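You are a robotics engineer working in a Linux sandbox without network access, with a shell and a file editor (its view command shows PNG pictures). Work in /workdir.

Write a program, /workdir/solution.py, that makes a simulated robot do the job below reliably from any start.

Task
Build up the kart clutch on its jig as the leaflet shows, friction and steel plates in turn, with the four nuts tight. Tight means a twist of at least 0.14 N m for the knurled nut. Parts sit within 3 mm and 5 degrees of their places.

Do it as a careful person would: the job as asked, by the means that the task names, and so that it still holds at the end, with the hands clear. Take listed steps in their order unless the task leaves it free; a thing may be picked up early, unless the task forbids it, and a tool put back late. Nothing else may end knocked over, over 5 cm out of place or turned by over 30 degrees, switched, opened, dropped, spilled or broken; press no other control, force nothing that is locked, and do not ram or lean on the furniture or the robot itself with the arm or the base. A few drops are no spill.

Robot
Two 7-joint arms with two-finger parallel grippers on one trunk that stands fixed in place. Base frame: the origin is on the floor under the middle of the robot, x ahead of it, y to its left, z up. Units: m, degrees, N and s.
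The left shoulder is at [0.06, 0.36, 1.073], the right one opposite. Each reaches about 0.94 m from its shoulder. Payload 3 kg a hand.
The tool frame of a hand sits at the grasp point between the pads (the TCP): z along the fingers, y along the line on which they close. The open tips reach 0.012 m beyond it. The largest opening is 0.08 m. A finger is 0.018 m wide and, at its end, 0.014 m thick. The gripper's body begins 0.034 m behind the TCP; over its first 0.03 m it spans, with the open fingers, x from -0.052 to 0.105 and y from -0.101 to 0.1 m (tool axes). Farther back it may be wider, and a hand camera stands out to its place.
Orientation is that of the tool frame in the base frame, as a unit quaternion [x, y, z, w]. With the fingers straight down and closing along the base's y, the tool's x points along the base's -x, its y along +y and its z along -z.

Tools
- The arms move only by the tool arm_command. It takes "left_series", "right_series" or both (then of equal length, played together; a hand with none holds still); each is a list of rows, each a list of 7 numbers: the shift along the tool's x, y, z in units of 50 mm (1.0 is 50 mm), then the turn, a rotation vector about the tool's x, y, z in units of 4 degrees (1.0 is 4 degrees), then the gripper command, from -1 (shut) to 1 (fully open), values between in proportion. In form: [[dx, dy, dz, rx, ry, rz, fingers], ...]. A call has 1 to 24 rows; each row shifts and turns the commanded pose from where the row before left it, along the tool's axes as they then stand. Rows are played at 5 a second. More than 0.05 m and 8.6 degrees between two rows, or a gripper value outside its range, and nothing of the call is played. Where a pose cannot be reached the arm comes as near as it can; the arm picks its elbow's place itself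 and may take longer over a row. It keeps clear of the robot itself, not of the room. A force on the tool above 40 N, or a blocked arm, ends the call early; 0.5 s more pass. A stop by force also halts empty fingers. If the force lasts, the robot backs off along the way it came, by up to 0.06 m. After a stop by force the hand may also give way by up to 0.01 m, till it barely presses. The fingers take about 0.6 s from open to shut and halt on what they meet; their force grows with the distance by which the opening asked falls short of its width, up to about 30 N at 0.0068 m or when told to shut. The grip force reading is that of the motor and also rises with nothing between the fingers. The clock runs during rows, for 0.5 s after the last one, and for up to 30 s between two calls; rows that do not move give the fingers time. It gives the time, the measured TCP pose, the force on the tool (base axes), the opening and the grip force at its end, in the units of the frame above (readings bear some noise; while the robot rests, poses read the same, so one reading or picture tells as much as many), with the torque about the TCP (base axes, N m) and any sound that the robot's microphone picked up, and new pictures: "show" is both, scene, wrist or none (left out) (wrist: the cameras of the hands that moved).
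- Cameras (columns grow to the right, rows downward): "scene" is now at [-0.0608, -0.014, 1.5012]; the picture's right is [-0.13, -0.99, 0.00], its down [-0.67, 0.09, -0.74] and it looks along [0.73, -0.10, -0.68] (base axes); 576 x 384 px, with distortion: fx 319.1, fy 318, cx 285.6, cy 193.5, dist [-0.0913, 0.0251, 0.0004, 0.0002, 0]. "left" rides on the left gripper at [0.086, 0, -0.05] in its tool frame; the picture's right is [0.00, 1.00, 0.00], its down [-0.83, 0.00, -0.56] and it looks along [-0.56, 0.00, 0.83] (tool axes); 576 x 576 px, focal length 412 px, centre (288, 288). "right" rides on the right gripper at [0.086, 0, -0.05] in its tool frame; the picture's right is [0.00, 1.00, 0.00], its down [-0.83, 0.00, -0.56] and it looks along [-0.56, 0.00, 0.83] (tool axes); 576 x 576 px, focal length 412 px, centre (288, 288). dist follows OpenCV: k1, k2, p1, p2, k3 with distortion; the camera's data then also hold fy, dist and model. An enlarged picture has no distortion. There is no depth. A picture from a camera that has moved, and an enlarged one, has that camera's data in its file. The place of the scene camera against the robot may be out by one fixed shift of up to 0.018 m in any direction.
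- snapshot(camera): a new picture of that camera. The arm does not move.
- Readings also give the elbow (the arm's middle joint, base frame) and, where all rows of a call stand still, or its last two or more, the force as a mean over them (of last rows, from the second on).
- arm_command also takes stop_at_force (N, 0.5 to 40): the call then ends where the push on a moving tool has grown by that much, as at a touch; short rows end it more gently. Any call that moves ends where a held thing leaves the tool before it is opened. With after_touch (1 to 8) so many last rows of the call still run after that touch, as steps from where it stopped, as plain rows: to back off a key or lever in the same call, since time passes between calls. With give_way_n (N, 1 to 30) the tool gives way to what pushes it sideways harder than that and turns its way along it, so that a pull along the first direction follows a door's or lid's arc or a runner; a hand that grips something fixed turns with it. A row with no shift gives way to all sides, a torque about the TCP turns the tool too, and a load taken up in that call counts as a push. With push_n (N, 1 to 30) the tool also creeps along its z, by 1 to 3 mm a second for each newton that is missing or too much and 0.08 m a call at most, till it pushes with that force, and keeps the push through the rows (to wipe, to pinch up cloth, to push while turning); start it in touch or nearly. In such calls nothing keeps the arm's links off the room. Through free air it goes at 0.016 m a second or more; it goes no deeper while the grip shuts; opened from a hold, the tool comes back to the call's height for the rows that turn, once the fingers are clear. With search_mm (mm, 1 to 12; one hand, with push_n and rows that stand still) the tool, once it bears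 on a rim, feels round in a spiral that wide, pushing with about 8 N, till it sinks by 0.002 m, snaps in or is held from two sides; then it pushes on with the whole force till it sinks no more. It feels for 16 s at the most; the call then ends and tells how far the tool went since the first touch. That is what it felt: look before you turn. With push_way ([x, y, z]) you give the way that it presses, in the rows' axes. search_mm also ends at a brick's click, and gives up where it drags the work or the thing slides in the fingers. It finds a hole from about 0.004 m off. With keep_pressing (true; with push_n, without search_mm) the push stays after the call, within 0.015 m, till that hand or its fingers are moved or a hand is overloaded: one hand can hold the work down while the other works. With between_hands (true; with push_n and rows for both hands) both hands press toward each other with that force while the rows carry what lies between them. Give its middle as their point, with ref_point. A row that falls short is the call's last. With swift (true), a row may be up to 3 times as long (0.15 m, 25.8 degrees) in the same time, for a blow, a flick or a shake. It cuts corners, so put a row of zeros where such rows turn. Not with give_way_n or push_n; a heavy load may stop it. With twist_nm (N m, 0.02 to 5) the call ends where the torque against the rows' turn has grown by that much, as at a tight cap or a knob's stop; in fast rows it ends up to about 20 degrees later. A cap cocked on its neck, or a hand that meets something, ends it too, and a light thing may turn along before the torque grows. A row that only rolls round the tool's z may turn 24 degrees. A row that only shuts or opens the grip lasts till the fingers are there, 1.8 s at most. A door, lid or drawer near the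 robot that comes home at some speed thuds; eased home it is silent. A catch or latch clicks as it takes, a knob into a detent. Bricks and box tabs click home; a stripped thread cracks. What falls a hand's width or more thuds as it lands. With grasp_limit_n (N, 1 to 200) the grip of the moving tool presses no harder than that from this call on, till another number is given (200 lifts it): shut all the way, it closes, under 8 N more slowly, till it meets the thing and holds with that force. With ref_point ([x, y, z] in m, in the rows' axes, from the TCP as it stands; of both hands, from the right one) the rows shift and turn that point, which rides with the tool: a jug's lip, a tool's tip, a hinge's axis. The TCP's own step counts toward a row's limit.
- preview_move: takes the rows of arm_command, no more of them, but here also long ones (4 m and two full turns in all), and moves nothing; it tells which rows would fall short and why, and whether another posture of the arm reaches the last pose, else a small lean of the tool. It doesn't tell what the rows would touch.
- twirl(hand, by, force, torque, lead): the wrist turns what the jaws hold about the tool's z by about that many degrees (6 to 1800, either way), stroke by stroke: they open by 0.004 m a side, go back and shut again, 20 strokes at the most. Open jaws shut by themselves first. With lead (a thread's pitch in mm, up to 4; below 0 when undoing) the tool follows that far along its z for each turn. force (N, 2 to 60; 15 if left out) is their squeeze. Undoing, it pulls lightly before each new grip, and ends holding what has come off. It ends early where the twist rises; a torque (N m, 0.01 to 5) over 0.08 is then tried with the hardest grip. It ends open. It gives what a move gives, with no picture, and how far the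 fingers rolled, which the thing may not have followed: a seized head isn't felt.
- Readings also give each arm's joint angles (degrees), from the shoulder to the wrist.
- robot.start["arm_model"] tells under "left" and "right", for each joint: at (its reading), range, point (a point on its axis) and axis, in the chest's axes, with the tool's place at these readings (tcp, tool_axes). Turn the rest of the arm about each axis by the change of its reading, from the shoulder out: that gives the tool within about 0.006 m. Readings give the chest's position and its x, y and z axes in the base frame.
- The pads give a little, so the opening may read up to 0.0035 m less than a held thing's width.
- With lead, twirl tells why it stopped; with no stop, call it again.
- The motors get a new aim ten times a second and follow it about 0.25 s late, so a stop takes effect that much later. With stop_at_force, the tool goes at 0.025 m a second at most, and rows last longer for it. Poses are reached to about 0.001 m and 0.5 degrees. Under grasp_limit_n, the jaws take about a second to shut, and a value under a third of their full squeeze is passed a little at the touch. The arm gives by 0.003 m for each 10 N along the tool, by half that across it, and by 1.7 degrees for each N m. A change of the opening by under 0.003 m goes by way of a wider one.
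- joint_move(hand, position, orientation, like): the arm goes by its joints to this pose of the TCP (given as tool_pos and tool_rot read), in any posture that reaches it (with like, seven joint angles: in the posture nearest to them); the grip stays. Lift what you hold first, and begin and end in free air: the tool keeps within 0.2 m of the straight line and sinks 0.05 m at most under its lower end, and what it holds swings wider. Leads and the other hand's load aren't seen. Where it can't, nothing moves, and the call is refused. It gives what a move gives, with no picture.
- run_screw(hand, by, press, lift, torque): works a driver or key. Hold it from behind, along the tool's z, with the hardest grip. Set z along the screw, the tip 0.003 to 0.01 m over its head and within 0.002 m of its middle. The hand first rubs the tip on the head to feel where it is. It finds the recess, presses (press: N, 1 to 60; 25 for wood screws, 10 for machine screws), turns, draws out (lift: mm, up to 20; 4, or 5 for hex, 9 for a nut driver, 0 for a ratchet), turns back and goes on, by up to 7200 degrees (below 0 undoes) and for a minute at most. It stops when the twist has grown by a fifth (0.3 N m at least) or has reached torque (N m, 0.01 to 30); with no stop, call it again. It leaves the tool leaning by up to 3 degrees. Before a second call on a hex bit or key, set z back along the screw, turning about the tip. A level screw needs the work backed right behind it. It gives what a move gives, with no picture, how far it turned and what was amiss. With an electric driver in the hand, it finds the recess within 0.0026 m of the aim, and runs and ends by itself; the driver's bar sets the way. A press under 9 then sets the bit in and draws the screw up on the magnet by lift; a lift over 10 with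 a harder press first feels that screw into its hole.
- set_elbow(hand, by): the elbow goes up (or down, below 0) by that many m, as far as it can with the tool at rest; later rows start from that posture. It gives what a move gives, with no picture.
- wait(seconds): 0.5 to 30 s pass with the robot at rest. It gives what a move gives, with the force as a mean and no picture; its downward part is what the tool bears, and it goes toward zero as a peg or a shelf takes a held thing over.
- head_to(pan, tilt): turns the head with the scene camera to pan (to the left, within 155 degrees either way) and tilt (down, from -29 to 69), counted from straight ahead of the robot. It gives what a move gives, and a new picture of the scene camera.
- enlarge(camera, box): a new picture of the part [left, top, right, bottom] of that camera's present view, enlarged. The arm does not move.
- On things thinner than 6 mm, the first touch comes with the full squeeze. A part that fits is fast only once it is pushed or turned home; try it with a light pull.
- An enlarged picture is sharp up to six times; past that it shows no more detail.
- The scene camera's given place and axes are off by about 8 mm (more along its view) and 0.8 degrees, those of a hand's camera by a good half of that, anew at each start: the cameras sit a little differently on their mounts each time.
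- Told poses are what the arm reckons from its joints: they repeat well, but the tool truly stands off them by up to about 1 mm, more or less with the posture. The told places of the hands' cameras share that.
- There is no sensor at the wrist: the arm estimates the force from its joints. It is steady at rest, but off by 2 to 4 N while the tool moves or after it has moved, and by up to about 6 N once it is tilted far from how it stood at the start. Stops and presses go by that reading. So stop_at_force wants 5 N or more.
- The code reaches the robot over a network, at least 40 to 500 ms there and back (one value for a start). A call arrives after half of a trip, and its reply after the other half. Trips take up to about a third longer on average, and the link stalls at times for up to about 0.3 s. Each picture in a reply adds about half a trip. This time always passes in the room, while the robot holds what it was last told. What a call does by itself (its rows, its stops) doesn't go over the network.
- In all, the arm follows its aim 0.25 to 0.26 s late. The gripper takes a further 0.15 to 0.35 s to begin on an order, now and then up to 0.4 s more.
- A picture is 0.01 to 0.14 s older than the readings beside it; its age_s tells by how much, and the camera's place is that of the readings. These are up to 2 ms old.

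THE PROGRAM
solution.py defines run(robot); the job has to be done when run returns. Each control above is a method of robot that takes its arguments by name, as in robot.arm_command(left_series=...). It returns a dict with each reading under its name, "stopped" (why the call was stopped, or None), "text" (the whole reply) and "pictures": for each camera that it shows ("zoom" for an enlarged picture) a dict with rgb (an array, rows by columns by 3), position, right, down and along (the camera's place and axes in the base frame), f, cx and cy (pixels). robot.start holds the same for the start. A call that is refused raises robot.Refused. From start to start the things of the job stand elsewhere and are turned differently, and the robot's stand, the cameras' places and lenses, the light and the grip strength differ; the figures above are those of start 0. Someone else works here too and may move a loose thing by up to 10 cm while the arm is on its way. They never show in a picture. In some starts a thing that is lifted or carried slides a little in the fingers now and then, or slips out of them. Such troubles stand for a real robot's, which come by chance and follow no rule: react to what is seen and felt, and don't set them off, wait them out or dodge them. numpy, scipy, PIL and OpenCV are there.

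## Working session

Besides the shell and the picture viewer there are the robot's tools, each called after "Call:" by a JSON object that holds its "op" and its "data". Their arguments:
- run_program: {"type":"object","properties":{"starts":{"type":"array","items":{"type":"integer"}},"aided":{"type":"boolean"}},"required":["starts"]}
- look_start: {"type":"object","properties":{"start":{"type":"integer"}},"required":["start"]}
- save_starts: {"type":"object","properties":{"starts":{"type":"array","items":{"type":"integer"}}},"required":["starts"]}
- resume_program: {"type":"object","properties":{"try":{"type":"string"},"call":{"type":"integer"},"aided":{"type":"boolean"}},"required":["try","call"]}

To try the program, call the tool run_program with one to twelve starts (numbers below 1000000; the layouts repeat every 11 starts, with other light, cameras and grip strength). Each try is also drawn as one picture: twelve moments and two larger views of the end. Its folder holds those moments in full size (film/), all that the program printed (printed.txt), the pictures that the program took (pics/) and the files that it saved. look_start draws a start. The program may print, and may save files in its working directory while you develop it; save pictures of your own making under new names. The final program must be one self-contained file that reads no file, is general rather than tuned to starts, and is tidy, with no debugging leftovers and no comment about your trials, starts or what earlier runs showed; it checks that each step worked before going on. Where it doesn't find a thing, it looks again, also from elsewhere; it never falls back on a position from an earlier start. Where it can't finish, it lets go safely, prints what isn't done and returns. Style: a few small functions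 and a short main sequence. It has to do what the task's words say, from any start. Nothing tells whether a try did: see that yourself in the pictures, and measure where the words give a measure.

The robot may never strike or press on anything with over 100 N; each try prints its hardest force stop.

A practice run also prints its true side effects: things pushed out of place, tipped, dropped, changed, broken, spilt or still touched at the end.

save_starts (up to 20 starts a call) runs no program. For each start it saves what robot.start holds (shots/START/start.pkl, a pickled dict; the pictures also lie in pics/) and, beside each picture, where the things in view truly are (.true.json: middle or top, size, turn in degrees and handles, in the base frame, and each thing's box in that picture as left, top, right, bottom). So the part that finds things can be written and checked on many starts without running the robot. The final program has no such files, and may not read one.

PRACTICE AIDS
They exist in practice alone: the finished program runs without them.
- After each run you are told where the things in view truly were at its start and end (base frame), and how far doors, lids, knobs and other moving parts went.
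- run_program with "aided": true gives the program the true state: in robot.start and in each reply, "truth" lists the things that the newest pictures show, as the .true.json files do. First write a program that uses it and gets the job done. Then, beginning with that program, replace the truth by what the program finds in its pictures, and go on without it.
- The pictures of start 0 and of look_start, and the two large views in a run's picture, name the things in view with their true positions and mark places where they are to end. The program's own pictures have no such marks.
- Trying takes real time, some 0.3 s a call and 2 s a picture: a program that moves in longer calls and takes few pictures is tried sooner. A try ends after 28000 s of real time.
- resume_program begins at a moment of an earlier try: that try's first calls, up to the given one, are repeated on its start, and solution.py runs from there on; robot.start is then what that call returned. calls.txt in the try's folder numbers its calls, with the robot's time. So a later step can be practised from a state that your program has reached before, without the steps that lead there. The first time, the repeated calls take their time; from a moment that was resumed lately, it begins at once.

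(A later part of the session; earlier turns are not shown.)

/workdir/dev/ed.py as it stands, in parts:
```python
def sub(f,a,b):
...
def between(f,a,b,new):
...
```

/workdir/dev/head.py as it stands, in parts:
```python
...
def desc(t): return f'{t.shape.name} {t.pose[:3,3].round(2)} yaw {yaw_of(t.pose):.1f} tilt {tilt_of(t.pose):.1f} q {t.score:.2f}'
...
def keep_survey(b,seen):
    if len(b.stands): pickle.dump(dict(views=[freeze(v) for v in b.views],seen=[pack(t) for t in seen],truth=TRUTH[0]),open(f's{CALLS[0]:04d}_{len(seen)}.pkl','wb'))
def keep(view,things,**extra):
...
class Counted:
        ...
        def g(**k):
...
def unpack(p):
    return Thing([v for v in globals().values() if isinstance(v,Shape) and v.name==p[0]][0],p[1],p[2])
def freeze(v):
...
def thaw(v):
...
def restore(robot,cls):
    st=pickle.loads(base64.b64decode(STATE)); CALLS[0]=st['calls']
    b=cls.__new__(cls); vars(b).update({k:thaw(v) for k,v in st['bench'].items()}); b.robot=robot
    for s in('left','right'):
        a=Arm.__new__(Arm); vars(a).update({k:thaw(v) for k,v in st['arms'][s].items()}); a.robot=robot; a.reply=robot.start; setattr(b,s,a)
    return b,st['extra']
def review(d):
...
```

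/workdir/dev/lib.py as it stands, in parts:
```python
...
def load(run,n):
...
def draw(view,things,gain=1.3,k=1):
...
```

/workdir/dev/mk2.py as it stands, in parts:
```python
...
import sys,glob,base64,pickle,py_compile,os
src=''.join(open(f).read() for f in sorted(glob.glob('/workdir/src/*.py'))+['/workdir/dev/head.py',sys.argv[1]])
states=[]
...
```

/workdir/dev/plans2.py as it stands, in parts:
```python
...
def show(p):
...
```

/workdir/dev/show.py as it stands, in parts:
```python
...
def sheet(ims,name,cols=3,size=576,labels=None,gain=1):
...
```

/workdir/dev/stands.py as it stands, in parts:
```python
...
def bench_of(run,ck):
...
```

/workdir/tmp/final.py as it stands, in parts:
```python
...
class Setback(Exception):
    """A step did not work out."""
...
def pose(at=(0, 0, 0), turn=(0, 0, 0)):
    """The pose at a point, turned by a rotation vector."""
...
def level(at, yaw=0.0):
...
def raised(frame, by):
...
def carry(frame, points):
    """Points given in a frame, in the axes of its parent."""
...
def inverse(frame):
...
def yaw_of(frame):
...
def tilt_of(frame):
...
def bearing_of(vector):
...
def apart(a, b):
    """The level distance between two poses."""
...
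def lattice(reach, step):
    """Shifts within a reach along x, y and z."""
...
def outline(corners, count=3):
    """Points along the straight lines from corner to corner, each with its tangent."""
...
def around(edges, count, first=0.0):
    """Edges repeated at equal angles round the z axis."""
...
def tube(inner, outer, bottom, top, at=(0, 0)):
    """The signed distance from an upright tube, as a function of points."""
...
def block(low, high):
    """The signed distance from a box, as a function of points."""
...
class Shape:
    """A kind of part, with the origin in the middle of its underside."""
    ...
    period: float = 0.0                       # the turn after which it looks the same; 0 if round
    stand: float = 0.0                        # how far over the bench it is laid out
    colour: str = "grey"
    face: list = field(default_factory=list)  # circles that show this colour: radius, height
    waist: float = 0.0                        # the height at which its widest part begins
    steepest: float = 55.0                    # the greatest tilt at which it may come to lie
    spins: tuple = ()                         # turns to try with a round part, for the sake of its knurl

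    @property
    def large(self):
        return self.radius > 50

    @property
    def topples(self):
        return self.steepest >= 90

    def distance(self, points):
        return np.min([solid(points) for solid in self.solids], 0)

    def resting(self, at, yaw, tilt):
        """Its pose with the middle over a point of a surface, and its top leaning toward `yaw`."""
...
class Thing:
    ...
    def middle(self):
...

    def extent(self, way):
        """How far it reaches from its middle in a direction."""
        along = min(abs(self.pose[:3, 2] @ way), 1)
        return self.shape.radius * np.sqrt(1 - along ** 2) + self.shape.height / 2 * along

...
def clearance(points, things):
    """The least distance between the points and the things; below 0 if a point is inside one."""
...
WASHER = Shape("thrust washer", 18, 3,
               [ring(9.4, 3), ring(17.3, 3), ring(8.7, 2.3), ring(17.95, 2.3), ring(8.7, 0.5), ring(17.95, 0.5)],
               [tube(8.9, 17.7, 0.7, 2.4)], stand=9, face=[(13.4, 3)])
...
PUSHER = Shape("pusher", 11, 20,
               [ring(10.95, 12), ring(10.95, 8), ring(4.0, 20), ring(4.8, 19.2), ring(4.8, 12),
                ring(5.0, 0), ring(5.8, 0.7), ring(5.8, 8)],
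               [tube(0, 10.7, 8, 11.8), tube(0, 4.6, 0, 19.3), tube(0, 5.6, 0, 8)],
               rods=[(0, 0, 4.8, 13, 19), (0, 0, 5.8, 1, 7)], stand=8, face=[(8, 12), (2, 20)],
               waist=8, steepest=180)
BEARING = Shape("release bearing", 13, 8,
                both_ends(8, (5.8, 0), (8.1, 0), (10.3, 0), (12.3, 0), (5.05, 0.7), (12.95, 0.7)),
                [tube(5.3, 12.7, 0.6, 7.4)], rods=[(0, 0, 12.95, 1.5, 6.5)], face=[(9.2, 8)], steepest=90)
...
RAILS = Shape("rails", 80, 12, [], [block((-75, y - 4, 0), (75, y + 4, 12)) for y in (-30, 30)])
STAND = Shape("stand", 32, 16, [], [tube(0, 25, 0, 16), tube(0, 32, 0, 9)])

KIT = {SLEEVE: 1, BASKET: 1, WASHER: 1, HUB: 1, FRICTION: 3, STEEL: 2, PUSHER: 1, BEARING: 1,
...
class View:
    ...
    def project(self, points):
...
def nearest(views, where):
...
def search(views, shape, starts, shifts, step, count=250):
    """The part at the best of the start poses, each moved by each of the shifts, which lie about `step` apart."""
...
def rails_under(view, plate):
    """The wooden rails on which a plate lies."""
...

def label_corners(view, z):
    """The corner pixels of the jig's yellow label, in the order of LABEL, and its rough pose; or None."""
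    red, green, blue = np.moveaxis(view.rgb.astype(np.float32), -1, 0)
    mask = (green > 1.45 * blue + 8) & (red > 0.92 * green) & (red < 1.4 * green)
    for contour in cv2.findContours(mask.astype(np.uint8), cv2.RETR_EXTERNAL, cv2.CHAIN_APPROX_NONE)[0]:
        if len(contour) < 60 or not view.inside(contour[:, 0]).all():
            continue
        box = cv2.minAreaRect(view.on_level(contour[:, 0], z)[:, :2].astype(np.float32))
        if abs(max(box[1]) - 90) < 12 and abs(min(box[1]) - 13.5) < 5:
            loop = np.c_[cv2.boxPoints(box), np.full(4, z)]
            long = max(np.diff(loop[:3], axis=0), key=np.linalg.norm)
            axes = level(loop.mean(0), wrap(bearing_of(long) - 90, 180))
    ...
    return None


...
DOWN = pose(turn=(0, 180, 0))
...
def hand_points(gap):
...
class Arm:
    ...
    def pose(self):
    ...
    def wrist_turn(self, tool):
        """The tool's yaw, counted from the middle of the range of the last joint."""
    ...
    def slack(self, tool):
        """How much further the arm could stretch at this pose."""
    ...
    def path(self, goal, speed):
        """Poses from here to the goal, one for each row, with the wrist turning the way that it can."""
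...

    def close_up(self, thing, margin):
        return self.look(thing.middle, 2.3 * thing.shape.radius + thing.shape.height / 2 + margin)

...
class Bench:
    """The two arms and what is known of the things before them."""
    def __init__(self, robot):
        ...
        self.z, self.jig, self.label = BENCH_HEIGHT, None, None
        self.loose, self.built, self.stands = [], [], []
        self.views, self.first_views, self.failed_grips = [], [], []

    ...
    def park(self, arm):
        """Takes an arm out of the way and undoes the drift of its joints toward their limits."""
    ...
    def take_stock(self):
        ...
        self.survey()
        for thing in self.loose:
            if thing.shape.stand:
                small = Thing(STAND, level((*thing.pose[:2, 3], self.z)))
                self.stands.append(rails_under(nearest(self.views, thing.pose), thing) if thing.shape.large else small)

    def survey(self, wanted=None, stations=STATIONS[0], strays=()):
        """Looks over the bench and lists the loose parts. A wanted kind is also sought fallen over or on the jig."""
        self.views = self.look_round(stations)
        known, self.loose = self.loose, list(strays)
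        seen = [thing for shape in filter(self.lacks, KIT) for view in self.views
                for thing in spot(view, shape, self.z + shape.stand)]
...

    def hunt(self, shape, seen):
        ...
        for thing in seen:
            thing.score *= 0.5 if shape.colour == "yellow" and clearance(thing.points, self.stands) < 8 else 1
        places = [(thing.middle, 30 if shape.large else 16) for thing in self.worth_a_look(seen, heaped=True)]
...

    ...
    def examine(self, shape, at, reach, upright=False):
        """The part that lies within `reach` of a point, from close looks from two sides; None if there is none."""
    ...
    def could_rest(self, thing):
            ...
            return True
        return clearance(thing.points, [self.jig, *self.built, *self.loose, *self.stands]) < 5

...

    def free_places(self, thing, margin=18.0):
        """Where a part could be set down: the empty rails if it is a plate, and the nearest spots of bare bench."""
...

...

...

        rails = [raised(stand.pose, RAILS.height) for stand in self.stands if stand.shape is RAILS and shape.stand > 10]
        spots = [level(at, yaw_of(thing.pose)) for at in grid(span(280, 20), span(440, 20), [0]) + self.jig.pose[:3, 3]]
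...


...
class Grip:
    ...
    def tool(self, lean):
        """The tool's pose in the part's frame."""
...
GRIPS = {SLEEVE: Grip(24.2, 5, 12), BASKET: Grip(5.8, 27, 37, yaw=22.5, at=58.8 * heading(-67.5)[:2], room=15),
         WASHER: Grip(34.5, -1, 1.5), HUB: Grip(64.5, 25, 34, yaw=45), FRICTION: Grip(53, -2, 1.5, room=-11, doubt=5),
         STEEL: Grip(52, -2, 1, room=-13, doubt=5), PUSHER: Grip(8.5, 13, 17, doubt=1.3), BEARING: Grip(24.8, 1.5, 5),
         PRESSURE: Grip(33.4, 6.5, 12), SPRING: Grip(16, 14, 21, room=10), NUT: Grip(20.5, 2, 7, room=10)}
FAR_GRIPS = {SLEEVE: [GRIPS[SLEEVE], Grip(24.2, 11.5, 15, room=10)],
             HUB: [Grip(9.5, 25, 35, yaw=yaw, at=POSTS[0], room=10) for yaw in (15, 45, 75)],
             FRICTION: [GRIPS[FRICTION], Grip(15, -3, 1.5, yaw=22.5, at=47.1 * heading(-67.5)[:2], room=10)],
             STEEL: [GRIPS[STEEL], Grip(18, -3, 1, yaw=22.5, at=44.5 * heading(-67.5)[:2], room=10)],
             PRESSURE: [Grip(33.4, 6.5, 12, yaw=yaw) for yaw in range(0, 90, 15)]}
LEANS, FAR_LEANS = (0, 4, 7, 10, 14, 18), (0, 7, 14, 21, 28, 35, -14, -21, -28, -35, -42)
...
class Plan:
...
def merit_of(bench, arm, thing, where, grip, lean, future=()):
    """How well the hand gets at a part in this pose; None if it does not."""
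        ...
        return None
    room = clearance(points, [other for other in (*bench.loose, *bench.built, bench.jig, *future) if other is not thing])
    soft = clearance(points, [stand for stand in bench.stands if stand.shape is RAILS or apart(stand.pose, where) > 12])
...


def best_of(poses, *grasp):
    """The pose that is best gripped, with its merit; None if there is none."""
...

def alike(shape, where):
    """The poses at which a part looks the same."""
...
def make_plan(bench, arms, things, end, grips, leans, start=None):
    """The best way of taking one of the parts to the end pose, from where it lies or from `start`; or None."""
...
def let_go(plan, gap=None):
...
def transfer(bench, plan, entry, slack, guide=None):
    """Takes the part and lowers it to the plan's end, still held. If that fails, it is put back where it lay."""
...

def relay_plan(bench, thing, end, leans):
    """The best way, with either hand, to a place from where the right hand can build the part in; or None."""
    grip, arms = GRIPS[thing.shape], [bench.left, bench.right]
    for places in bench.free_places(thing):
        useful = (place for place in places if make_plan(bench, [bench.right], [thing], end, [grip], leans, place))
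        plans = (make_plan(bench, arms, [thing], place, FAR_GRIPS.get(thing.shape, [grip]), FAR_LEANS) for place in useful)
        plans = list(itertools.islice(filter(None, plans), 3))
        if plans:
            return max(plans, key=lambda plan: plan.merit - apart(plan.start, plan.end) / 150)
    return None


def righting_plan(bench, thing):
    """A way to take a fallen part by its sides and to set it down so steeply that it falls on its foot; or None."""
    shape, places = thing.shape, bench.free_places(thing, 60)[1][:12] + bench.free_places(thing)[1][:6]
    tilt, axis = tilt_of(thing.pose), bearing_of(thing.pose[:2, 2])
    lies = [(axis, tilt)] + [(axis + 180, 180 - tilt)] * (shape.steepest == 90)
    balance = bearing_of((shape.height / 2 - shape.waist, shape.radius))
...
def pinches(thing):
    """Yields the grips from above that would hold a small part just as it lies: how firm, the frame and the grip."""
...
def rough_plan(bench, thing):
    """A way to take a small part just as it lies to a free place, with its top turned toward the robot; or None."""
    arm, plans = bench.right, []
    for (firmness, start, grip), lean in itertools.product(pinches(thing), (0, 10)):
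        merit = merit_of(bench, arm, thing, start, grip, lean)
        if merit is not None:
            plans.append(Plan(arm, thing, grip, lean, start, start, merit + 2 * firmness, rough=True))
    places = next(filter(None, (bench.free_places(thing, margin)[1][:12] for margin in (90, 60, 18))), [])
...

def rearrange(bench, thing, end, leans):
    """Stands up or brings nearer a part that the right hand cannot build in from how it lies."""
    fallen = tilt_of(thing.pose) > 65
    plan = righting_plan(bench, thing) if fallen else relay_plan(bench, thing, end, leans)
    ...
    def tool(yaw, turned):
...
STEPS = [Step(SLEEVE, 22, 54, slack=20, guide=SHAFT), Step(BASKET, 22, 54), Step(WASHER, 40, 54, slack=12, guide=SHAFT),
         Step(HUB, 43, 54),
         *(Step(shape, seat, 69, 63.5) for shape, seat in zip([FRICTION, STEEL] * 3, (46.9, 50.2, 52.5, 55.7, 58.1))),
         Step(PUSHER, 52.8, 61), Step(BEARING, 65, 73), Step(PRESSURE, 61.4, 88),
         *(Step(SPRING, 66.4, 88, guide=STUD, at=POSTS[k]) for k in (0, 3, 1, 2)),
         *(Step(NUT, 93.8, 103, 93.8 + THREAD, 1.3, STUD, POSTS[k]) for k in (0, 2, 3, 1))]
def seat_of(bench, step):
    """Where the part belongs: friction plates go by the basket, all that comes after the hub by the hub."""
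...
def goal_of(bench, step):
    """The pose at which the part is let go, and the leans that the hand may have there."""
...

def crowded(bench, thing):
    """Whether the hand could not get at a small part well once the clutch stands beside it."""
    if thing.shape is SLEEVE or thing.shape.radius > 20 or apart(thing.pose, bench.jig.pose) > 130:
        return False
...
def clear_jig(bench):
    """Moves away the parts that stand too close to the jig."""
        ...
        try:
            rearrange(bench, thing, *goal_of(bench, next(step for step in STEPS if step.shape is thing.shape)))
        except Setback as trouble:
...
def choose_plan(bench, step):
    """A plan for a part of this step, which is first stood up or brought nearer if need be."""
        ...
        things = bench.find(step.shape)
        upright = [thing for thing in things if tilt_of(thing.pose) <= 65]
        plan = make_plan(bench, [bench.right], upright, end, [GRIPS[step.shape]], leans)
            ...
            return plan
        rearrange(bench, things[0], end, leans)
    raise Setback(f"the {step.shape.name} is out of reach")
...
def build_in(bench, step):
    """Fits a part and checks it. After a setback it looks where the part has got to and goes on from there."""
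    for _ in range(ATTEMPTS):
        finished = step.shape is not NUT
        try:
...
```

View /workdir/tmp/a.png

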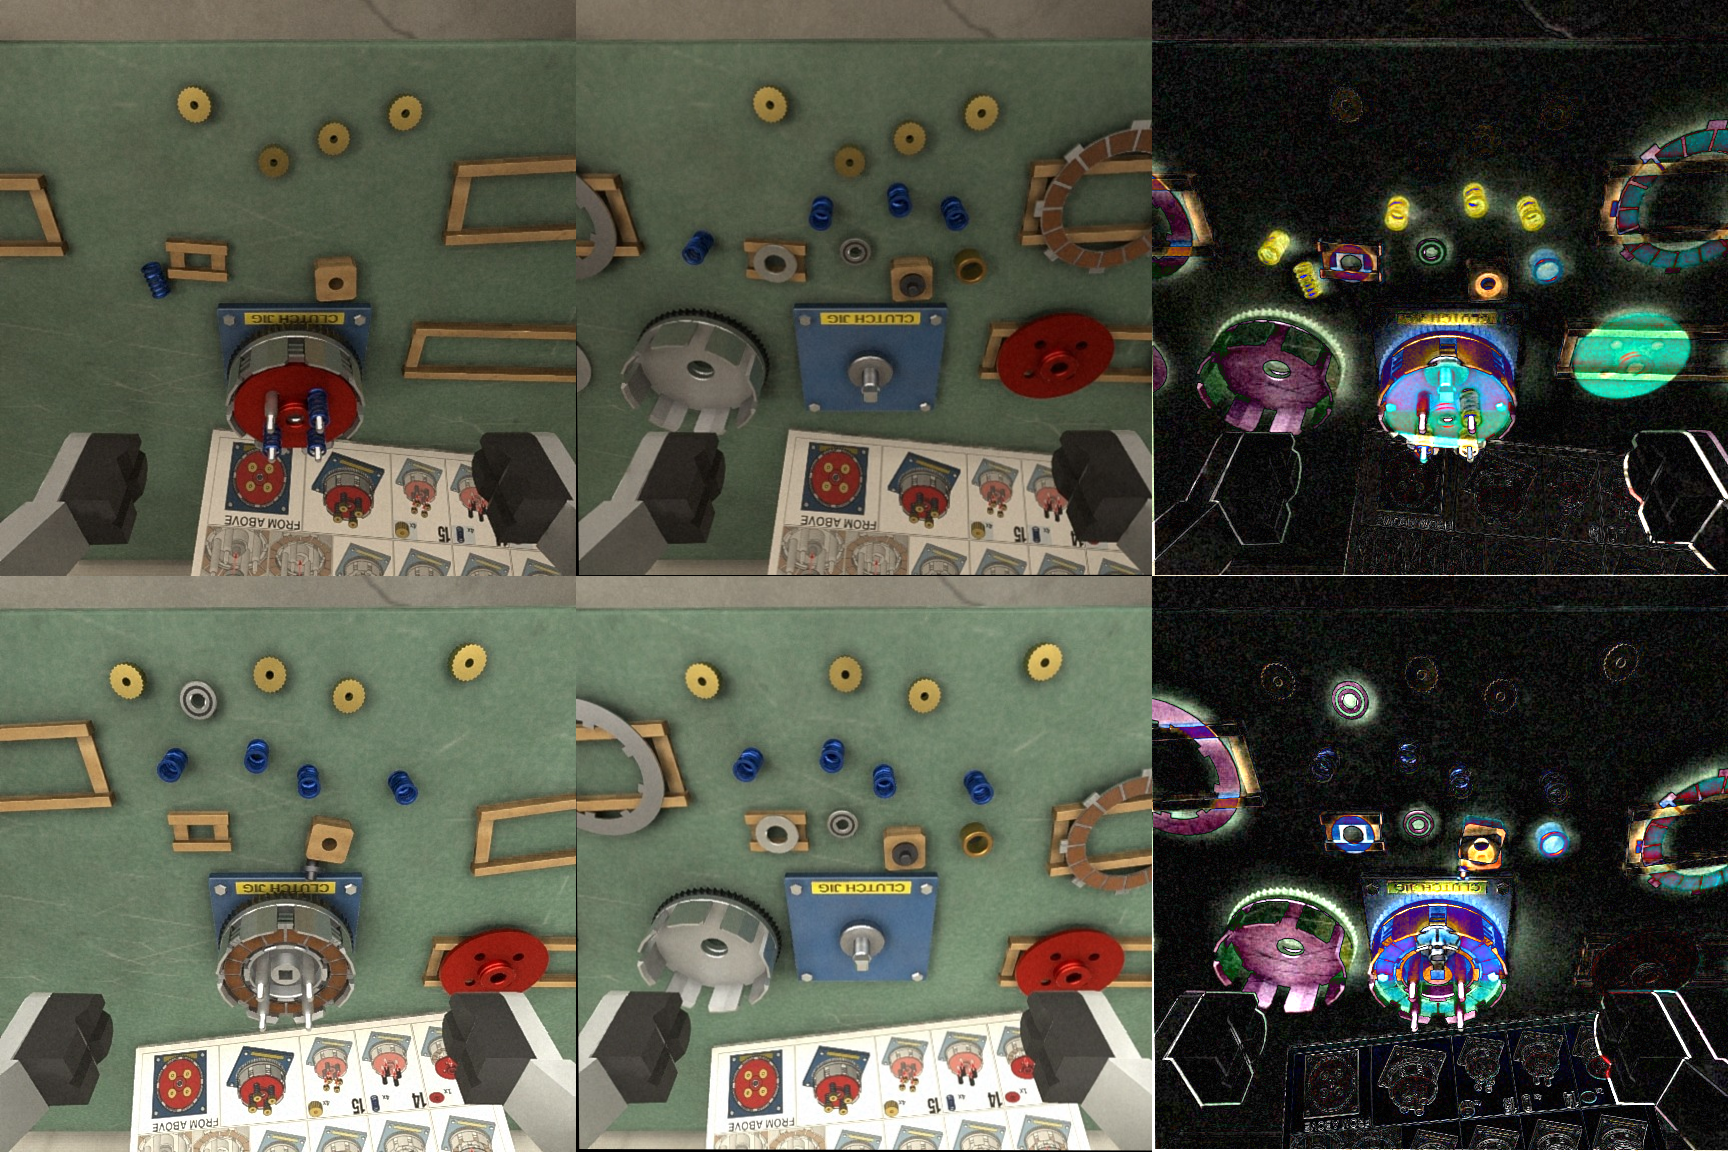

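```bash
cd /workdir; python3 - <<'E'
import sys; sys.path.insert(0,'dev')
from ed import *
sub('b_shapes.py','''STAND = Shape("stand", 32, 16, [], [tube(0, 25, 0, 16), tube(0, 32, 0, 9)])
''','''RESTS = {WASHER: Shape("washer's rest", 31, 9,
                       [around(outline([(9, -24.8, 9), (17.4, -24.8, 9), (17.4, 0, 9), (17.4, 24.8, 9), (9, 24.8, 9)], 5), 2)],
                       [block((-17.3, -24.7, 0), (17.3, 24.7, 8.9))], period=180),
         PUSHER: Shape("pusher's rest", 25, 16, [around(outline([(17.5, -13.5, 16), (17.5, 13.5, 16)], 12), 4)],
                       [block((-17.4, -17.4, 0), (17.4, 17.4, 15.9))], period=90)}
''')
sub('c_vision.py','''def label_corners(''','''def find_rest(view, rest, reach):
    """A small wooden rest, within `reach` of where it is thought to be and at any turn."""
    starts = [level(rest.pose[:3, 3], yaw) for yaw in np.arange(0, rest.shape.period, 4)]
    found = search([view], rest.shape, starts, lattice((reach, reach, 0), 1), 1)
    return found if found.score > 0.4 else rest


def label_corners(''')
between('e_bench.py','''        for thing in self.loose:
            if thing.shape.stand:''','''    def survey''','''        for thing in self.loose:
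            view = nearest(self.views, thing.pose)
            if thing.shape in RESTS:
                self.rests.append(find_rest(view, Thing(RESTS[thing.shape], level((*thing.pose[:2, 3], self.z))), 6))
            elif thing.shape.stand:
                self.rails.append(rails_under(view, thing))

''')
sub('e_bench.py','''self.loose, self.built, self.stands = [], [], []
        self.views, self.first_views, self.failed_grips = [], [], []''','''self.loose, self.built, self.rails, self.rests = [], [], [], []
        self.views, self.first_views = [], []
        self.failed_grips, self.leeway = [], 0.0  # the leeway is how far a planned grip may graze other things''')
sub('e_bench.py','''        known, self.loose = self.loose, list(strays)
''','''        self.rests = [find_rest(nearest(self.views, rest.pose), rest, 14) for rest in self.rests]
        known, self.loose = self.loose, list(strays)
''')
sub('e_bench.py','clearance(thing.points, self.stands) < 8','clearance(thing.points, self.rails + self.rests) < 8')
sub('e_bench.py','*self.loose, *self.stands]','*self.loose, *self.rails, *self.rests]')
sub('e_bench.py','margin=18.0):','margin):')
sub('e_bench.py','''rails = [raised(stand.pose, RAILS.height) for stand in self.stands if stand.shape is RAILS and shape.stand > 10]''','''rails = [raised(rails.pose, RAILS.height) for rails in self.rails if shape.stand == RAILS.height]''')
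f='f_handling.py'
between(f,'    room = clearance(points, [other','def best_of','''    others = [other for other in (*bench.loose, *bench.built, bench.jig, *future) if other is not thing]
    room = clearance(points, others + [rest for rest in bench.rests if apart(rest.pose, where) > 12])
    over_rails = clearance(points, bench.rails)
    shallow = grip.room < 0 and abs(lean) > 8 and min(lowest + 2, over_rails) < 1
    failures = sum(apart(tool, other) < 12 and abs(tool[:3, 1] @ other[:3, 1]) > 0.85 for other in bench.failed_grips)
    if room <= -bench.leeway or shallow or failures > 1:
        return None
    comfort = min(arm.slack(tool), 20) / 6 - abs(arm.wrist_turn(tool) - 47 * arm.sign) / 120 - abs(tool[2, 1]) * 10
    return min(room, 6) + min(over_rails, 3) + 2 * min(lowest, 0) + comfort - 8 * failures


''')
between(f,'def relay_plan','def righting_plan','''def relay_plan(bench, thing, end, leans):
    """The best way, with either hand, to a place from where the right hand can build the part in; or None."""
    shape, arms = thing.shape, [bench.left, bench.right]
    grips = FAR_GRIPS.get(shape, [GRIPS[shape]])
    if not any(best_of(alike(shape, thing.pose), bench, arm, thing, grip, lean)
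               for arm, grip, lean in itertools.product(arms, grips, FAR_LEANS)):
        return None
    for places in bench.free_places(thing, 18 if shape.large else 30):
        useful = (place for place in places if make_plan(bench, [bench.right], [thing], end, [GRIPS[shape]], leans, place))
        plans = (make_plan(bench, arms, [thing], place, grips, FAR_LEANS) for place in useful)
        plans = list(itertools.islice(filter(None, plans), 3))
        if plans:
            return max(plans, key=lambda plan: plan.merit - apart(plan.start, plan.end) / 150)
    return None


''')
sub(f,'bench.free_places(thing)[1][:6]','bench.free_places(thing, 18)[1][:6]')
sub(f,'itertools.product(pinches(thing), (0, 10))','itertools.product(pinches(thing), (0, 10, 20, 30))')
sub(f,'merit + 2 * firmness, rough','merit + 2 * firmness - lean / 10, rough')
between(f,'\n\ndef rearrange',None,'')
f='h_main.py'
sub(f,'def crowded(','''def moving_plan(bench, thing):
    """A way to stand a part up, to bring it within the right hand's reach or at least to get it free; or None."""
    step = next(step for step in STEPS if step.shape is thing.shape)
    plan = righting_plan(bench, thing) if thing.fallen else relay_plan(bench, thing, *goal_of(bench, step))
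    return plan or (None if thing.shape.large else rough_plan(bench, thing))


def rearrange(bench, thing):
    """Moves a part that the right hand cannot build in from how it lies, or else a small one that hems it in."""
    near = [other for other in bench.loose if other is not thing and other.shape.topples and not other.shape.stand
            and apart(other.pose, thing.pose) < thing.shape.radius + 50]
    near.sort(key=lambda other: apart(other.pose, thing.pose))
    plan = next(filter(None, (moving_plan(bench, other) for other in [thing, *near])), None)
    if plan is None:
        bench.failed_grips, bench.leeway = [], min(bench.leeway + 2, 4)
        raise Setback(f"the {thing.shape.name} is out of reach")
    if plan.arm is bench.left:
        bench.park(bench.right)
    try:
        transfer(bench, plan, 3, 3)
        let_go(plan)
    finally:
        if plan.arm is bench.left:
            bench.park(bench.left)
    moved = Thing(plan.thing.shape, plan.end)
    unsure = plan.thing.fallen or plan.rough
    bench.loose += filter(None, [bench.examine(moved.shape, moved.middle, 25) if unsure else moved])


def crowded(''')
sub(f,'apart(thing.pose, bench.jig.pose) > 130:','apart(thing.pose, bench.jig.pose) > 170:')
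sub(f,'rearrange(bench, thing, *goal_of(bench, next(step for step in STEPS if step.shape is thing.shape)))','rearrange(bench, thing)')
sub(f,'rearrange(bench, things[0], end, leans)','rearrange(bench, things[0])')
sub(f,'if tilt_of(thing.pose) <= 65]','if not thing.fallen]')
sub(f,'''    """Fits a part and checks it. After a setback it looks where the part has got to and goes on from there."""
''','''    """Fits a part and checks it. After a setback it looks where the part has got to and goes on from there."""
    bench.failed_grips, bench.leeway = [], 0.0
''')
sub('b_shapes.py','''    def extent(self, way):''','''    @property
    def fallen(self):
        return tilt_of(self.pose) > 65

    def extent(self, way):''')
E
sed -i 's/if len(b.stands)/if len(b.rails)/' dev/head.py
python3 - <<'E'
s=open('/workdir/dev/head.py').read()
s=s.replace("[v for v in globals().values() if isinstance(v,Shape) and v.name==p[0]][0]","[v for v in [*globals().values(),*RESTS.values(),Shape('stand',1,1,[],[])] if isinstance(v,Shape) and v.name==p[0]][0]")
s=s.replace("    return b,st['extra']","""    b.leeway=0.0
    if hasattr(b,'stands'):
        b.rails=[t for t in b.stands if t.shape is RAILS]; small=sorted((t for t in b.stands if t.shape is not RAILS),key=lambda t:t.pose[1,3]); del b.stands
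        vs=getattr(b,'first_views',b.views)[-3:]
        b.rests=[find_rest(nearest(vs,t.pose),Thing(RESTS[s],t.pose),6) for t,s in zip(small,(WASHER,PUSHER))]
    return b,st['extra']""")
open('/workdir/dev/head.py','w').write(s)
E
cat > dev/rests.py <<'E'
exec(open('/workdir/dev/stands.py').read().split("if sys.argv")[0])
ims=[]
for s in range(47,57):
    b=bench_of(f'032_start{s}',0)
    print(s,[desc(t) for t in b.rests])
    for f in sorted(glob.glob(f'/workdir/runs/032_start{s}/s0*.pkl'))[-1:]:
        vs=thaw(pickle.load(open(f,'rb'))['views']); t0=time.time()
        again=[find_rest(nearest(vs,t.pose),t,14) for t in b.rests]; print('    ',[desc(t) for t in again],round(time.time()-t0,1))
        for t in again:
            v=nearest(vs,t.pose); u=v.project(t.middle); im=np.pad(draw(v,[t],1.3,3),((120,120),(120,120),(0,0))); x,y=((u+.5)*3).astype(int).clip(0,1700); ims.append(im[y:y+240,x:x+240])
sheet(ims,'/workdir/tmp/a.png',7,240)
E
python3 dev/rests.py; python3 dev/final.py tmp/final.py
```

```text
47 ["washer's rest [ 723.32 -245.59  740.3 ] yaw 12.0 tilt 0.0 q 0.55", "pusher's rest [ 719.1  -107.41  740.3 ] yaw 4.0 tilt 0.0 q 0.60"]
     ["washer's rest [ 723.32 -246.59  740.3 ] yaw 8.0 tilt 0.0 q 0.59", "pusher's rest [ 719.1  -107.41  740.3 ] yaw 4.0 tilt 0.0 q 0.66"] 0.2
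48 ["washer's rest [ 718.71 -238.39  740.1 ] yaw 0.0 tilt 0.0 q 0.64", "pusher's rest [ 734.55 -131.87  740.1 ] yaw 4.0 tilt 0.0 q 0.69"]
     ["washer's rest [ 719.71 -239.39  740.1 ] yaw 0.0 tilt 0.0 q 0.67", "pusher's rest [ 725.55 -131.87  740.1 ] yaw 80.0 tilt 0.0 q 0.73"] 0.2
49 ["washer's rest [ 727.23 -249.87  739.1 ] yaw 172.0 tilt 0.0 q 0.68", "pusher's rest [ 715.25 -120.23  739.1 ] yaw 16.0 tilt 0.0 q 0.70"]
     ["washer's rest [ 726.23 -248.87  739.1 ] yaw 172.0 tilt 0.0 q 0.74", "pusher's rest [ 714.25 -120.23  739.1 ] yaw 16.0 tilt 0.0 q 0.69"] 0.2
50 ["washer's rest [ 734.48 -310.04  740.3 ] yaw 176.0 tilt 0.0 q 0.57", "pusher's rest [ 725.62 -128.52  740.3 ] yaw 4.0 tilt 0.0 q 0.64"]
     ["washer's rest [ 733.48 -311.04  740.3 ] yaw 176.0 tilt 0.0 q 0.67", "pusher's rest [ 724.62 -129.52  740.3 ] yaw 4.0 tilt 0.0 q 0.69"] 0.2
51 ["washer's rest [ 719.13 -292.55  739.6 ] yaw 156.0 tilt 0.0 q 0.60", "pusher's rest [ 723.54 -141.39  739.6 ] yaw 84.0 tilt 0.0 q 0.65"]
     ["washer's rest [ 719.13 -292.55  739.6 ] yaw 156.0 tilt 0.0 q 0.71", "pusher's rest [ 722.54 -145.39  739.6 ] yaw 88.0 tilt 0.0 q 0.72"] 0.2
52 ["washer's rest [ 715.66 -248.15  738.4 ] yaw 176.0 tilt 0.0 q 0.60", "pusher's rest [ 733.79 -134.49  738.4 ] yaw 4.0 tilt 0.0 q 0.63"]
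     ["washer's rest [ 715.66 -250.15  738.4 ] yaw 176.0 tilt 0.0 q 0.70", "pusher's rest [ 733.79 -134.49  738.4 ] yaw 4.0 tilt 0.0 q 0.72"] 0.2
53 ["washer's rest [ 722.14 -258.36  739.8 ] yaw 4.0 tilt 0.0 q 0.62", "pusher's rest [ 723.71 -142.76  739.8 ] yaw 0.0 tilt 0.0 q 0.68"]
     ["washer's rest [ 723.14 -259.36  739.8 ] yaw 4.0 tilt 0.0 q 0.71", "pusher's rest [ 726.71 -129.76  739.8 ] yaw 76.0 tilt 0.0 q 0.72"] 0.2
54 ["washer's rest [ 720.72 -241.7   739.8 ] yaw 0.0 tilt 0.0 q 0.67", "pusher's rest [ 721.15 -142.33  739.8 ] yaw 88.0 tilt 0.0 q 0.67"]
     ["washer's rest [ 719.72 -243.7   739.8 ] yaw 0.0 tilt 0.0 q 0.69", "pusher's rest [ 723.15 -141.33  739.8 ] yaw 0.0 tilt 0.0 q 0.74"] 0.2
55 ["washer's rest [ 722.56 -241.48  740.3 ] yaw 176.0 tilt 0.0 q 0.60", "pusher's rest [ 724.63 -128.12  740.3 ] yaw 88.0 tilt 0.0 q 0.67"]
     ["washer's rest [ 723.56 -241.48  740.3 ] yaw 0.0 tilt 0.0 q 0.69", "pusher's rest [ 724.63 -130.12  740.3 ] yaw 0.0 tilt 0.0 q 0.73"] 0.2
56 ["washer's rest [ 730.37 -289.39  740.2 ] yaw 0.0 tilt 0.0 q 0.64", "pusher's rest [ 721.62 -133.94  740.2 ] yaw 0.0 tilt 0.0 q 0.70"]
     ["washer's rest [ 730.37 -290.39  740.2 ] yaw 0.0 tilt 0.0 q 0.72", "pusher's rest [ 719.62 -134.94  740.2 ] yaw 0.0 tilt 0.0 q 0.73"] 0.2
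unused {'__init__', 'force', 'run', '_'}
undefined set()
1619 lines; longest 129 over 120: 20
```

View /workdir/tmp/a.png

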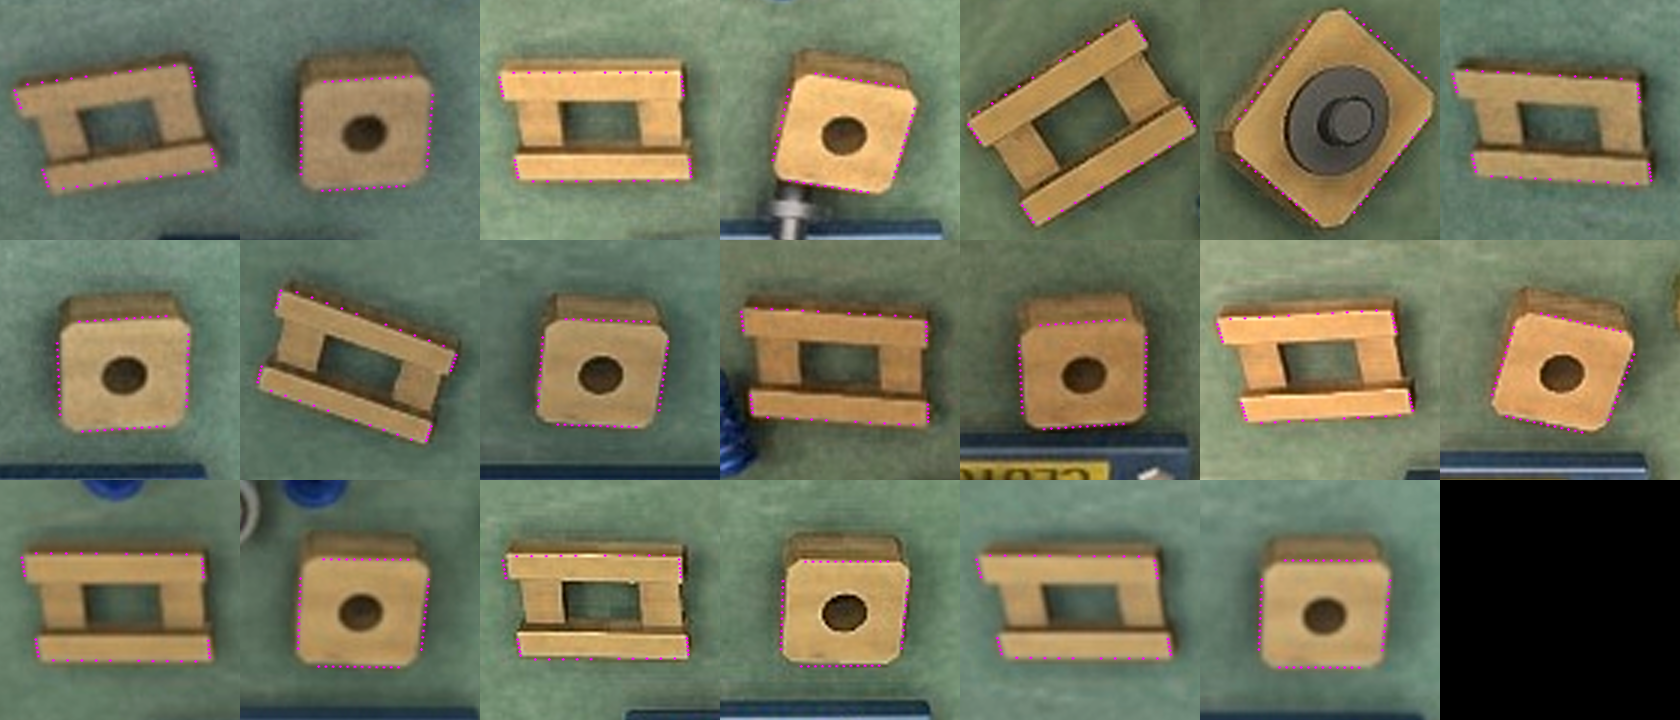

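```bash
cd /workdir; cat > dev/plans7.py <<'E'
exec(open('/workdir/dev/stands.py').read().split("if sys.argv")[0])
def note(*a): pass
LOGS=[]
def transfer(b,p,*a):
    LOGS.append(f"   move {p.thing.shape.name} {p.thing.middle[:2].round()} {'rough ' if p.rough else ''}{show(p)}"); b.loose.remove(p.thing); LAST[:]=[p]
LAST=[]
def let_go(p): pass
Bench.park=lambda b,a:None
def ex(b,shape,at,reach):
    p=LAST[0]; t=p.thing
    if p.rough and tilt_of(p.end)<1: return Thing(shape,p.end@inverse(p.start)@t.pose)
    if shape is PUSHER: return Thing(shape,shape.resting((*p.end[:2,3],b.z),bearing_of(p.end[:2,2]),51))
    return Thing(shape,level((*p.end[:2,3],b.z)))
Bench.examine=ex
def go(b,step):
    for k in range(3):
        try: return choose_plan(b,step)
        except Setback as e: LOGS.append(f'   !! {e}')
def first(run):
    b=bench_of(run,0)
    return b
if sys.argv[1]=='cases':
  def fit_of(run,c): return unpack(pickle.load(open(sorted(glob.glob(f'/workdir/runs/{run}/k{c:04d}_*.pkl'))[0],'rb'))['things'][0])
  for run,ck,t in [('032_start48',9,fit_of('032_start48',422)),('032_start52',15,None),('032_start54',10,None),('032_start55',15,None),
                   ('031_start38',2,unpack(pickle.load(open('/workdir/tmp/stray_031_start38.pkl','rb')))),('031_start40',9,unpack(pickle.load(open('/workdir/tmp/stray_031_start40.pkl','rb')))),('031_start37',10,None)]:
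    b=bench_of(run,ck); b.failed_grips=[]; t0=time.time(); LOGS.clear()
    vs=thaw(pickle.load(open(sorted(glob.glob(f'/workdir/runs/{run}/s0*.pkl'))[-1],'rb'))['views']); b.rests=[find_rest(nearest(vs,r.pose),r,14) for r in b.rests]
    if t: b.loose=[o for o in b.loose if o.shape is not t.shape]+[t]
    p=go(b,STEPS[ck]); print(run,'\n'+'\n'.join(LOGS),'\n   ->',show(p),round(time.time()-t0),'s',flush=True)
else:
  for run in sys.argv[1:]:
    b=bench_of(run,0); t0=time.time(); LOGS.clear(); b.failed_grips=[]
    clear_jig(b); ms=[]
    for step in STEPS:
        p=go(b,step); ms.append(round(p.merit)); b.loose.remove(p.thing); b.built.append(Thing(step.shape,seat_of(b,step)))
    print(run,ms,round(time.time()-t0),'s\n'+'\n'.join(l[:150] for l in LOGS),flush=True)
E
export OMP_NUM_THREADS=1; (timeout 550 python3 dev/plans7.py cases > tmp/pa.txt 2>&1 & timeout 550 python3 dev/plans7.py 032_start{47..56} 031_start44 > tmp/pb.txt 2>&1; wait); cat tmp/pa.txt tmp/pb.txt | cut -c1-170
```

```text
032_start48 
   move pusher [ 756. -145.] rough right lean 20 merit 15.3 w21.7 tool tilt [20, 20] end [ 735. -349.  740.] tilt 0 
   -> right lean 4 merit 19.2 w8.5 tool tilt [47, 4] end [ 835. -169.  793.] tilt 0 5 s
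032_start52 
   move clutch spring [ 735. -288.] rough right lean 0 merit 22.5 w27.8 tool tilt [0, 0] end [ 694. -309.  738.] tilt 0
   move clutch spring [ 694. -309.] right lean 53 merit 23.2 w16.0 tool tilt [40, 29] end [ 728. -349.  741.] tilt 24 
   -> right lean 0 merit 24.4 w16.0 tool tilt [0, 0] end [ 814. -189.  805.] tilt 0 3 s
032_start54 
 
   -> right lean 0 merit 15.5 w24.8 tool tilt [0, 0] end [ 835. -171.  805.] tilt 0 0 s
032_start55 
   move clutch spring [ 615. -187.] right lean 30 merit 23.2 w16.0 tool tilt [40, 6] end [ 610. -349.  744.] tilt 24 
   -> right lean 0 merit 24.1 w16.0 tool tilt [0, 0] end [ 816. -189.  807.] tilt 0 1 s
031_start38 
 
   -> right lean 14 merit 1.5 w34.5 tool tilt [14, 14] end [ 835. -170.  779.] tilt 0 0 s
031_start40 
   move pusher [ 753. -122.] rough right lean 20 merit 19.9 w20.3 tool tilt [20, 20] end [ 774. -330.  739.] tilt 0
   move pusher [ 774. -330.] rough right lean 92 merit 17.8 w21.0 tool tilt [40, 20] end [ 805. -350.  747.] tilt 72
   move pusher [ 805. -350.] right lean -42 merit 12.1 w8.5 tool tilt [9, 42] end [ 774. -350.  739.] tilt 0 
   -> right lean 4 merit 20.5 w8.5 tool tilt [4, 4] end [ 835. -170.  792.] tilt 0 7 s
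031_start37 
 
   -> right lean 14 merit 16.7 w24.8 tool tilt [14, 14] end [ 835. -170.  805.] tilt 0 1 s
032_start47 [23, 4, 19, 19, 18, 18, 12, 18, 18, 21, 22, 23, 21, 21, 23, 24, 22, 25, 22, 24] 12 s
   move bronze sleeve [864. -80.] right lean 21 merit 15.8 w24.2 tool tilt [21, 21] end [ 735. -311.  740.] tilt 0
   move friction plate [820. 239.] left lean 0 merit 24.3 w53.0 tool tilt [0, 0] end [679.  44. 752.] tilt 0
   move pressure plate [844.  80.] left lean 21 merit 20.4 w33.4 tool tilt [21, 21] end [679.  44. 752.] tilt 0
032_start48 [23, 4, 19, 21, 18, 18, 18, 18, 18, 20, 22, 23, 21, 21, 23, 24, 22, 25, 22, 24] 9 s
   move friction plate [696. 217.] left lean 0 merit 24.2 w53.0 tool tilt [0, 0] end [721.  59. 752.] tilt 0
   move friction plate [880. 207.] left lean 14 merit 12.2 w53.0 tool tilt [14, 14] end [721.  59. 752.] tilt 0
   move pressure plate [878.  47.] left lean -35 merit 13.6 w33.4 tool tilt [35, 35] end [721.  59. 752.] tilt 0
032_start49 [23, 4, 19, 21, 18, 18, 18, 18, 18, 21, 22, 23, 21, 21, 23, 24, 22, 25, 22, 24] 10 s
   move friction plate [683. 233.] left lean 0 merit 24.4 w53.0 tool tilt [0, 0] end [677.  73. 751.] tilt 0
   move friction plate [833. 134.] left lean 7 merit 17.7 w53.0 tool tilt [7, 7] end [677.  73. 751.] tilt 0
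   move pressure plate [863. -23.] right lean 28 merit 15.5 w33.4 tool tilt [28, 28] end [677.  73. 751.] tilt 0
032_start50 [23, 4, 19, 20, 18, 18, 18, 18, 18, 21, 22, 23, 21, 21, 23, 24, 22, 25, 22, 24] 10 s
   move friction plate [655. 204.] left lean 0 merit 24.4 w53.0 tool tilt [0, 0] end [644.  44. 752.] tilt 0
   move friction plate [843. 176.] left lean 7 merit 18.3 w53.0 tool tilt [7, 7] end [644.  44. 752.] tilt 0
   move pressure plate [843.  17.] left lean 28 merit 18.7 w33.4 tool tilt [28, 28] end [644.  44. 752.] tilt 0
032_start51 [23, 4, 19, 17, 18, 18, 18, 18, 18, 20, 22, 23, 21, 21, 23, 24, 22, 25, 22, 24] 10 s
   move friction plate [669. 210.] left lean 0 merit 24.4 w53.0 tool tilt [0, 0] end [656.  51. 752.] tilt 0
   move friction plate [827. 142.] left lean 7 merit 19.2 w53.0 tool tilt [7, 7] end [656.  51. 752.] tilt 0
   move pressure plate [843. -17.] right lean 28 merit 17.2 w33.4 tool tilt [28, 28] end [656.  51. 752.] tilt 0
Traceback (most recent call last):
  File "/workdir/dev/plans7.py", line 35, in <module>
    p=go(b,step); ms.append(round(p.merit)); b.loose.remove(p.thing); b.built.append(Thing(step.shape,seat_of(b,step)))
  File "/workdir/dev/plans7.py", line 17, in go
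    try: return choose_plan(b,step)
                ~~~~~~~~~~~^^^^^^^^
  File "<string>", line 1582, in choose_plan
  File "<string>", line 1058, in find
  File "<string>", line 971, in survey
  File "<string>", line 954, in look_round
  File "<string>", line 874, in travel
  File "<string>", line 741, in pose
  File "<string>", line 737, in reading
TypeError: 'NoneType' object is not subscriptable
```

```bash
cd /workdir; grep -h "survey" -m1 runs/03[12]_start*/log.txt | cut -c1-32 | tr '\n' ' '; echo; head -8 runs/032_start52/log.txt | cut -c1-700; export OMP_NUM_THREADS=1; timeout 550 python3 dev/plans7.py 032_start{53..56} 031_start44 031_start41| cut -c1-170; cat > dev/p8.py <<'E'
exec(open('/workdir/dev/stands.py').read().split("if sys.argv")[0])
b=bench_of('032_start54',10); b.failed_grips=[]; t=[o for o in b.loose if o.shape is BEARING][0]; g=GRIPS[BEARING]
for w in alike(BEARING,t.pose):
    for lean in (0,4,10,18):
        m=merit_of(b,b.right,t,w,g,lean)
        if m is not None:
            tool=w@g.tool(lean); pts=carry(raised(tool,2),hand_points(g.width+g.room))
            print(round(yaw_of(tool@DOWN)),lean,round(m,1),[(o.shape.name,round(clearance(pts,[o]),1)) for o in b.loose+b.built+b.rests if o is not t and clearance(pts,[o])<6])
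E
python3 dev/p8.py
```

```text
[42 71s w260] survey 20 [(' plat [42 68s w208] survey 20 [(' plat [46 119s w314] survey 20 [(' pla [50 112s w261] survey 20 [(' pla [50 122s w319] survey 20 [(' pla [58 140s w329] survey 20 [(' pla [62 145s w341] survey 20 [(' pla [46 114s w276] survey 20 [(' pla [58 148s w367] survey 20 [(' pla [50 110s w302] survey 20 [(' pla [78 155s w337] survey 20 [(' pla [62 134s w353] survey 20 [(' pla [54 90s w293] survey 20 [(' plat [70 155s w358] survey 20 [(' pla [58 137s w347] survey 20 [(' pla [98 189s w408] survey 19 [(' pla [82 184s w410] survey 19 [(' pla [58 132s w302] survey 20 [(' pla [58 128s w359] survey 20 [(' pla [58 134s w348] survey 20 [(' pla 
[0 0s w0] drops {0: 0.28, 6: 0.11, 8: 0.94, 9: 0.7, 14: 0.38, 16: 0.82, 19: 0.66}
[17 30s w33] felt True 738.4 738.29 [-0.1  0.6  0.9]
[18 31s w34] calibration [-6.07 -1.54  1.57] [0.41 0.29 0.34] [ 775.27 -169.42  748.9 ] -0.15
[22 38s w41] jig [ 834.03 -169.43  738.09] -0.15 0.58 [ 834.27 -169.58  738.4 ]
[58 127s w324] examined clutch spring [ 699.52 -307.91  738.8 ] yaw -0.0 tilt 0.0 q 0.66 [ 0.39 -1.25  0.4 ] T[701, -308, 740, 768] y-104.0 t0 2 1
[62 133s w331] examined clutch spring [ 670.26 -206.44  752.4 ] none T[671, -208, 740, 768] y-94.0 t0 2 0
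[66 139s w338] examined clutch spring [ 659.93 -148.93  738.82] yaw 0.0 tilt 0.0 q 0.64 [-0.24 -0.86  0.42] T[661, -149, 740, 768] y-90.0 t0 2 1
[70 145s w346] examined pusher [ 733.79 -134.49  746.17] yaw -0.0 tilt 0.0 q 0.56 [-0.15 -0.47 -0.23] T[735, -135, 748, 768] y-85.0 t0 2 1Traceback (most recent call last):
  File "/workdir/dev/plans7.py", line 35, in <module>
    p=go(b,step); ms.append(round(p.merit)); b.loose.remove(p.thing); b.built.append(Thing(step.shape,seat_of(b,step)))
  File "/workdir/dev/plans7.py", line 17, in go
    try: return choose_plan(b,step)
                ~~~~~~~~~~~^^^^^^^^
  File "<string>", line 1582, in choose_plan
  File "<string>", line 1058, in find
  File "<string>", line 971, in survey
  File "<string>", line 954, in look_round
  File "<string>", line 874, in travel
  File "<string>", line 741, in pose
  File "<string>", line 737, in reading
TypeError: 'NoneType' object is not subscriptable
```

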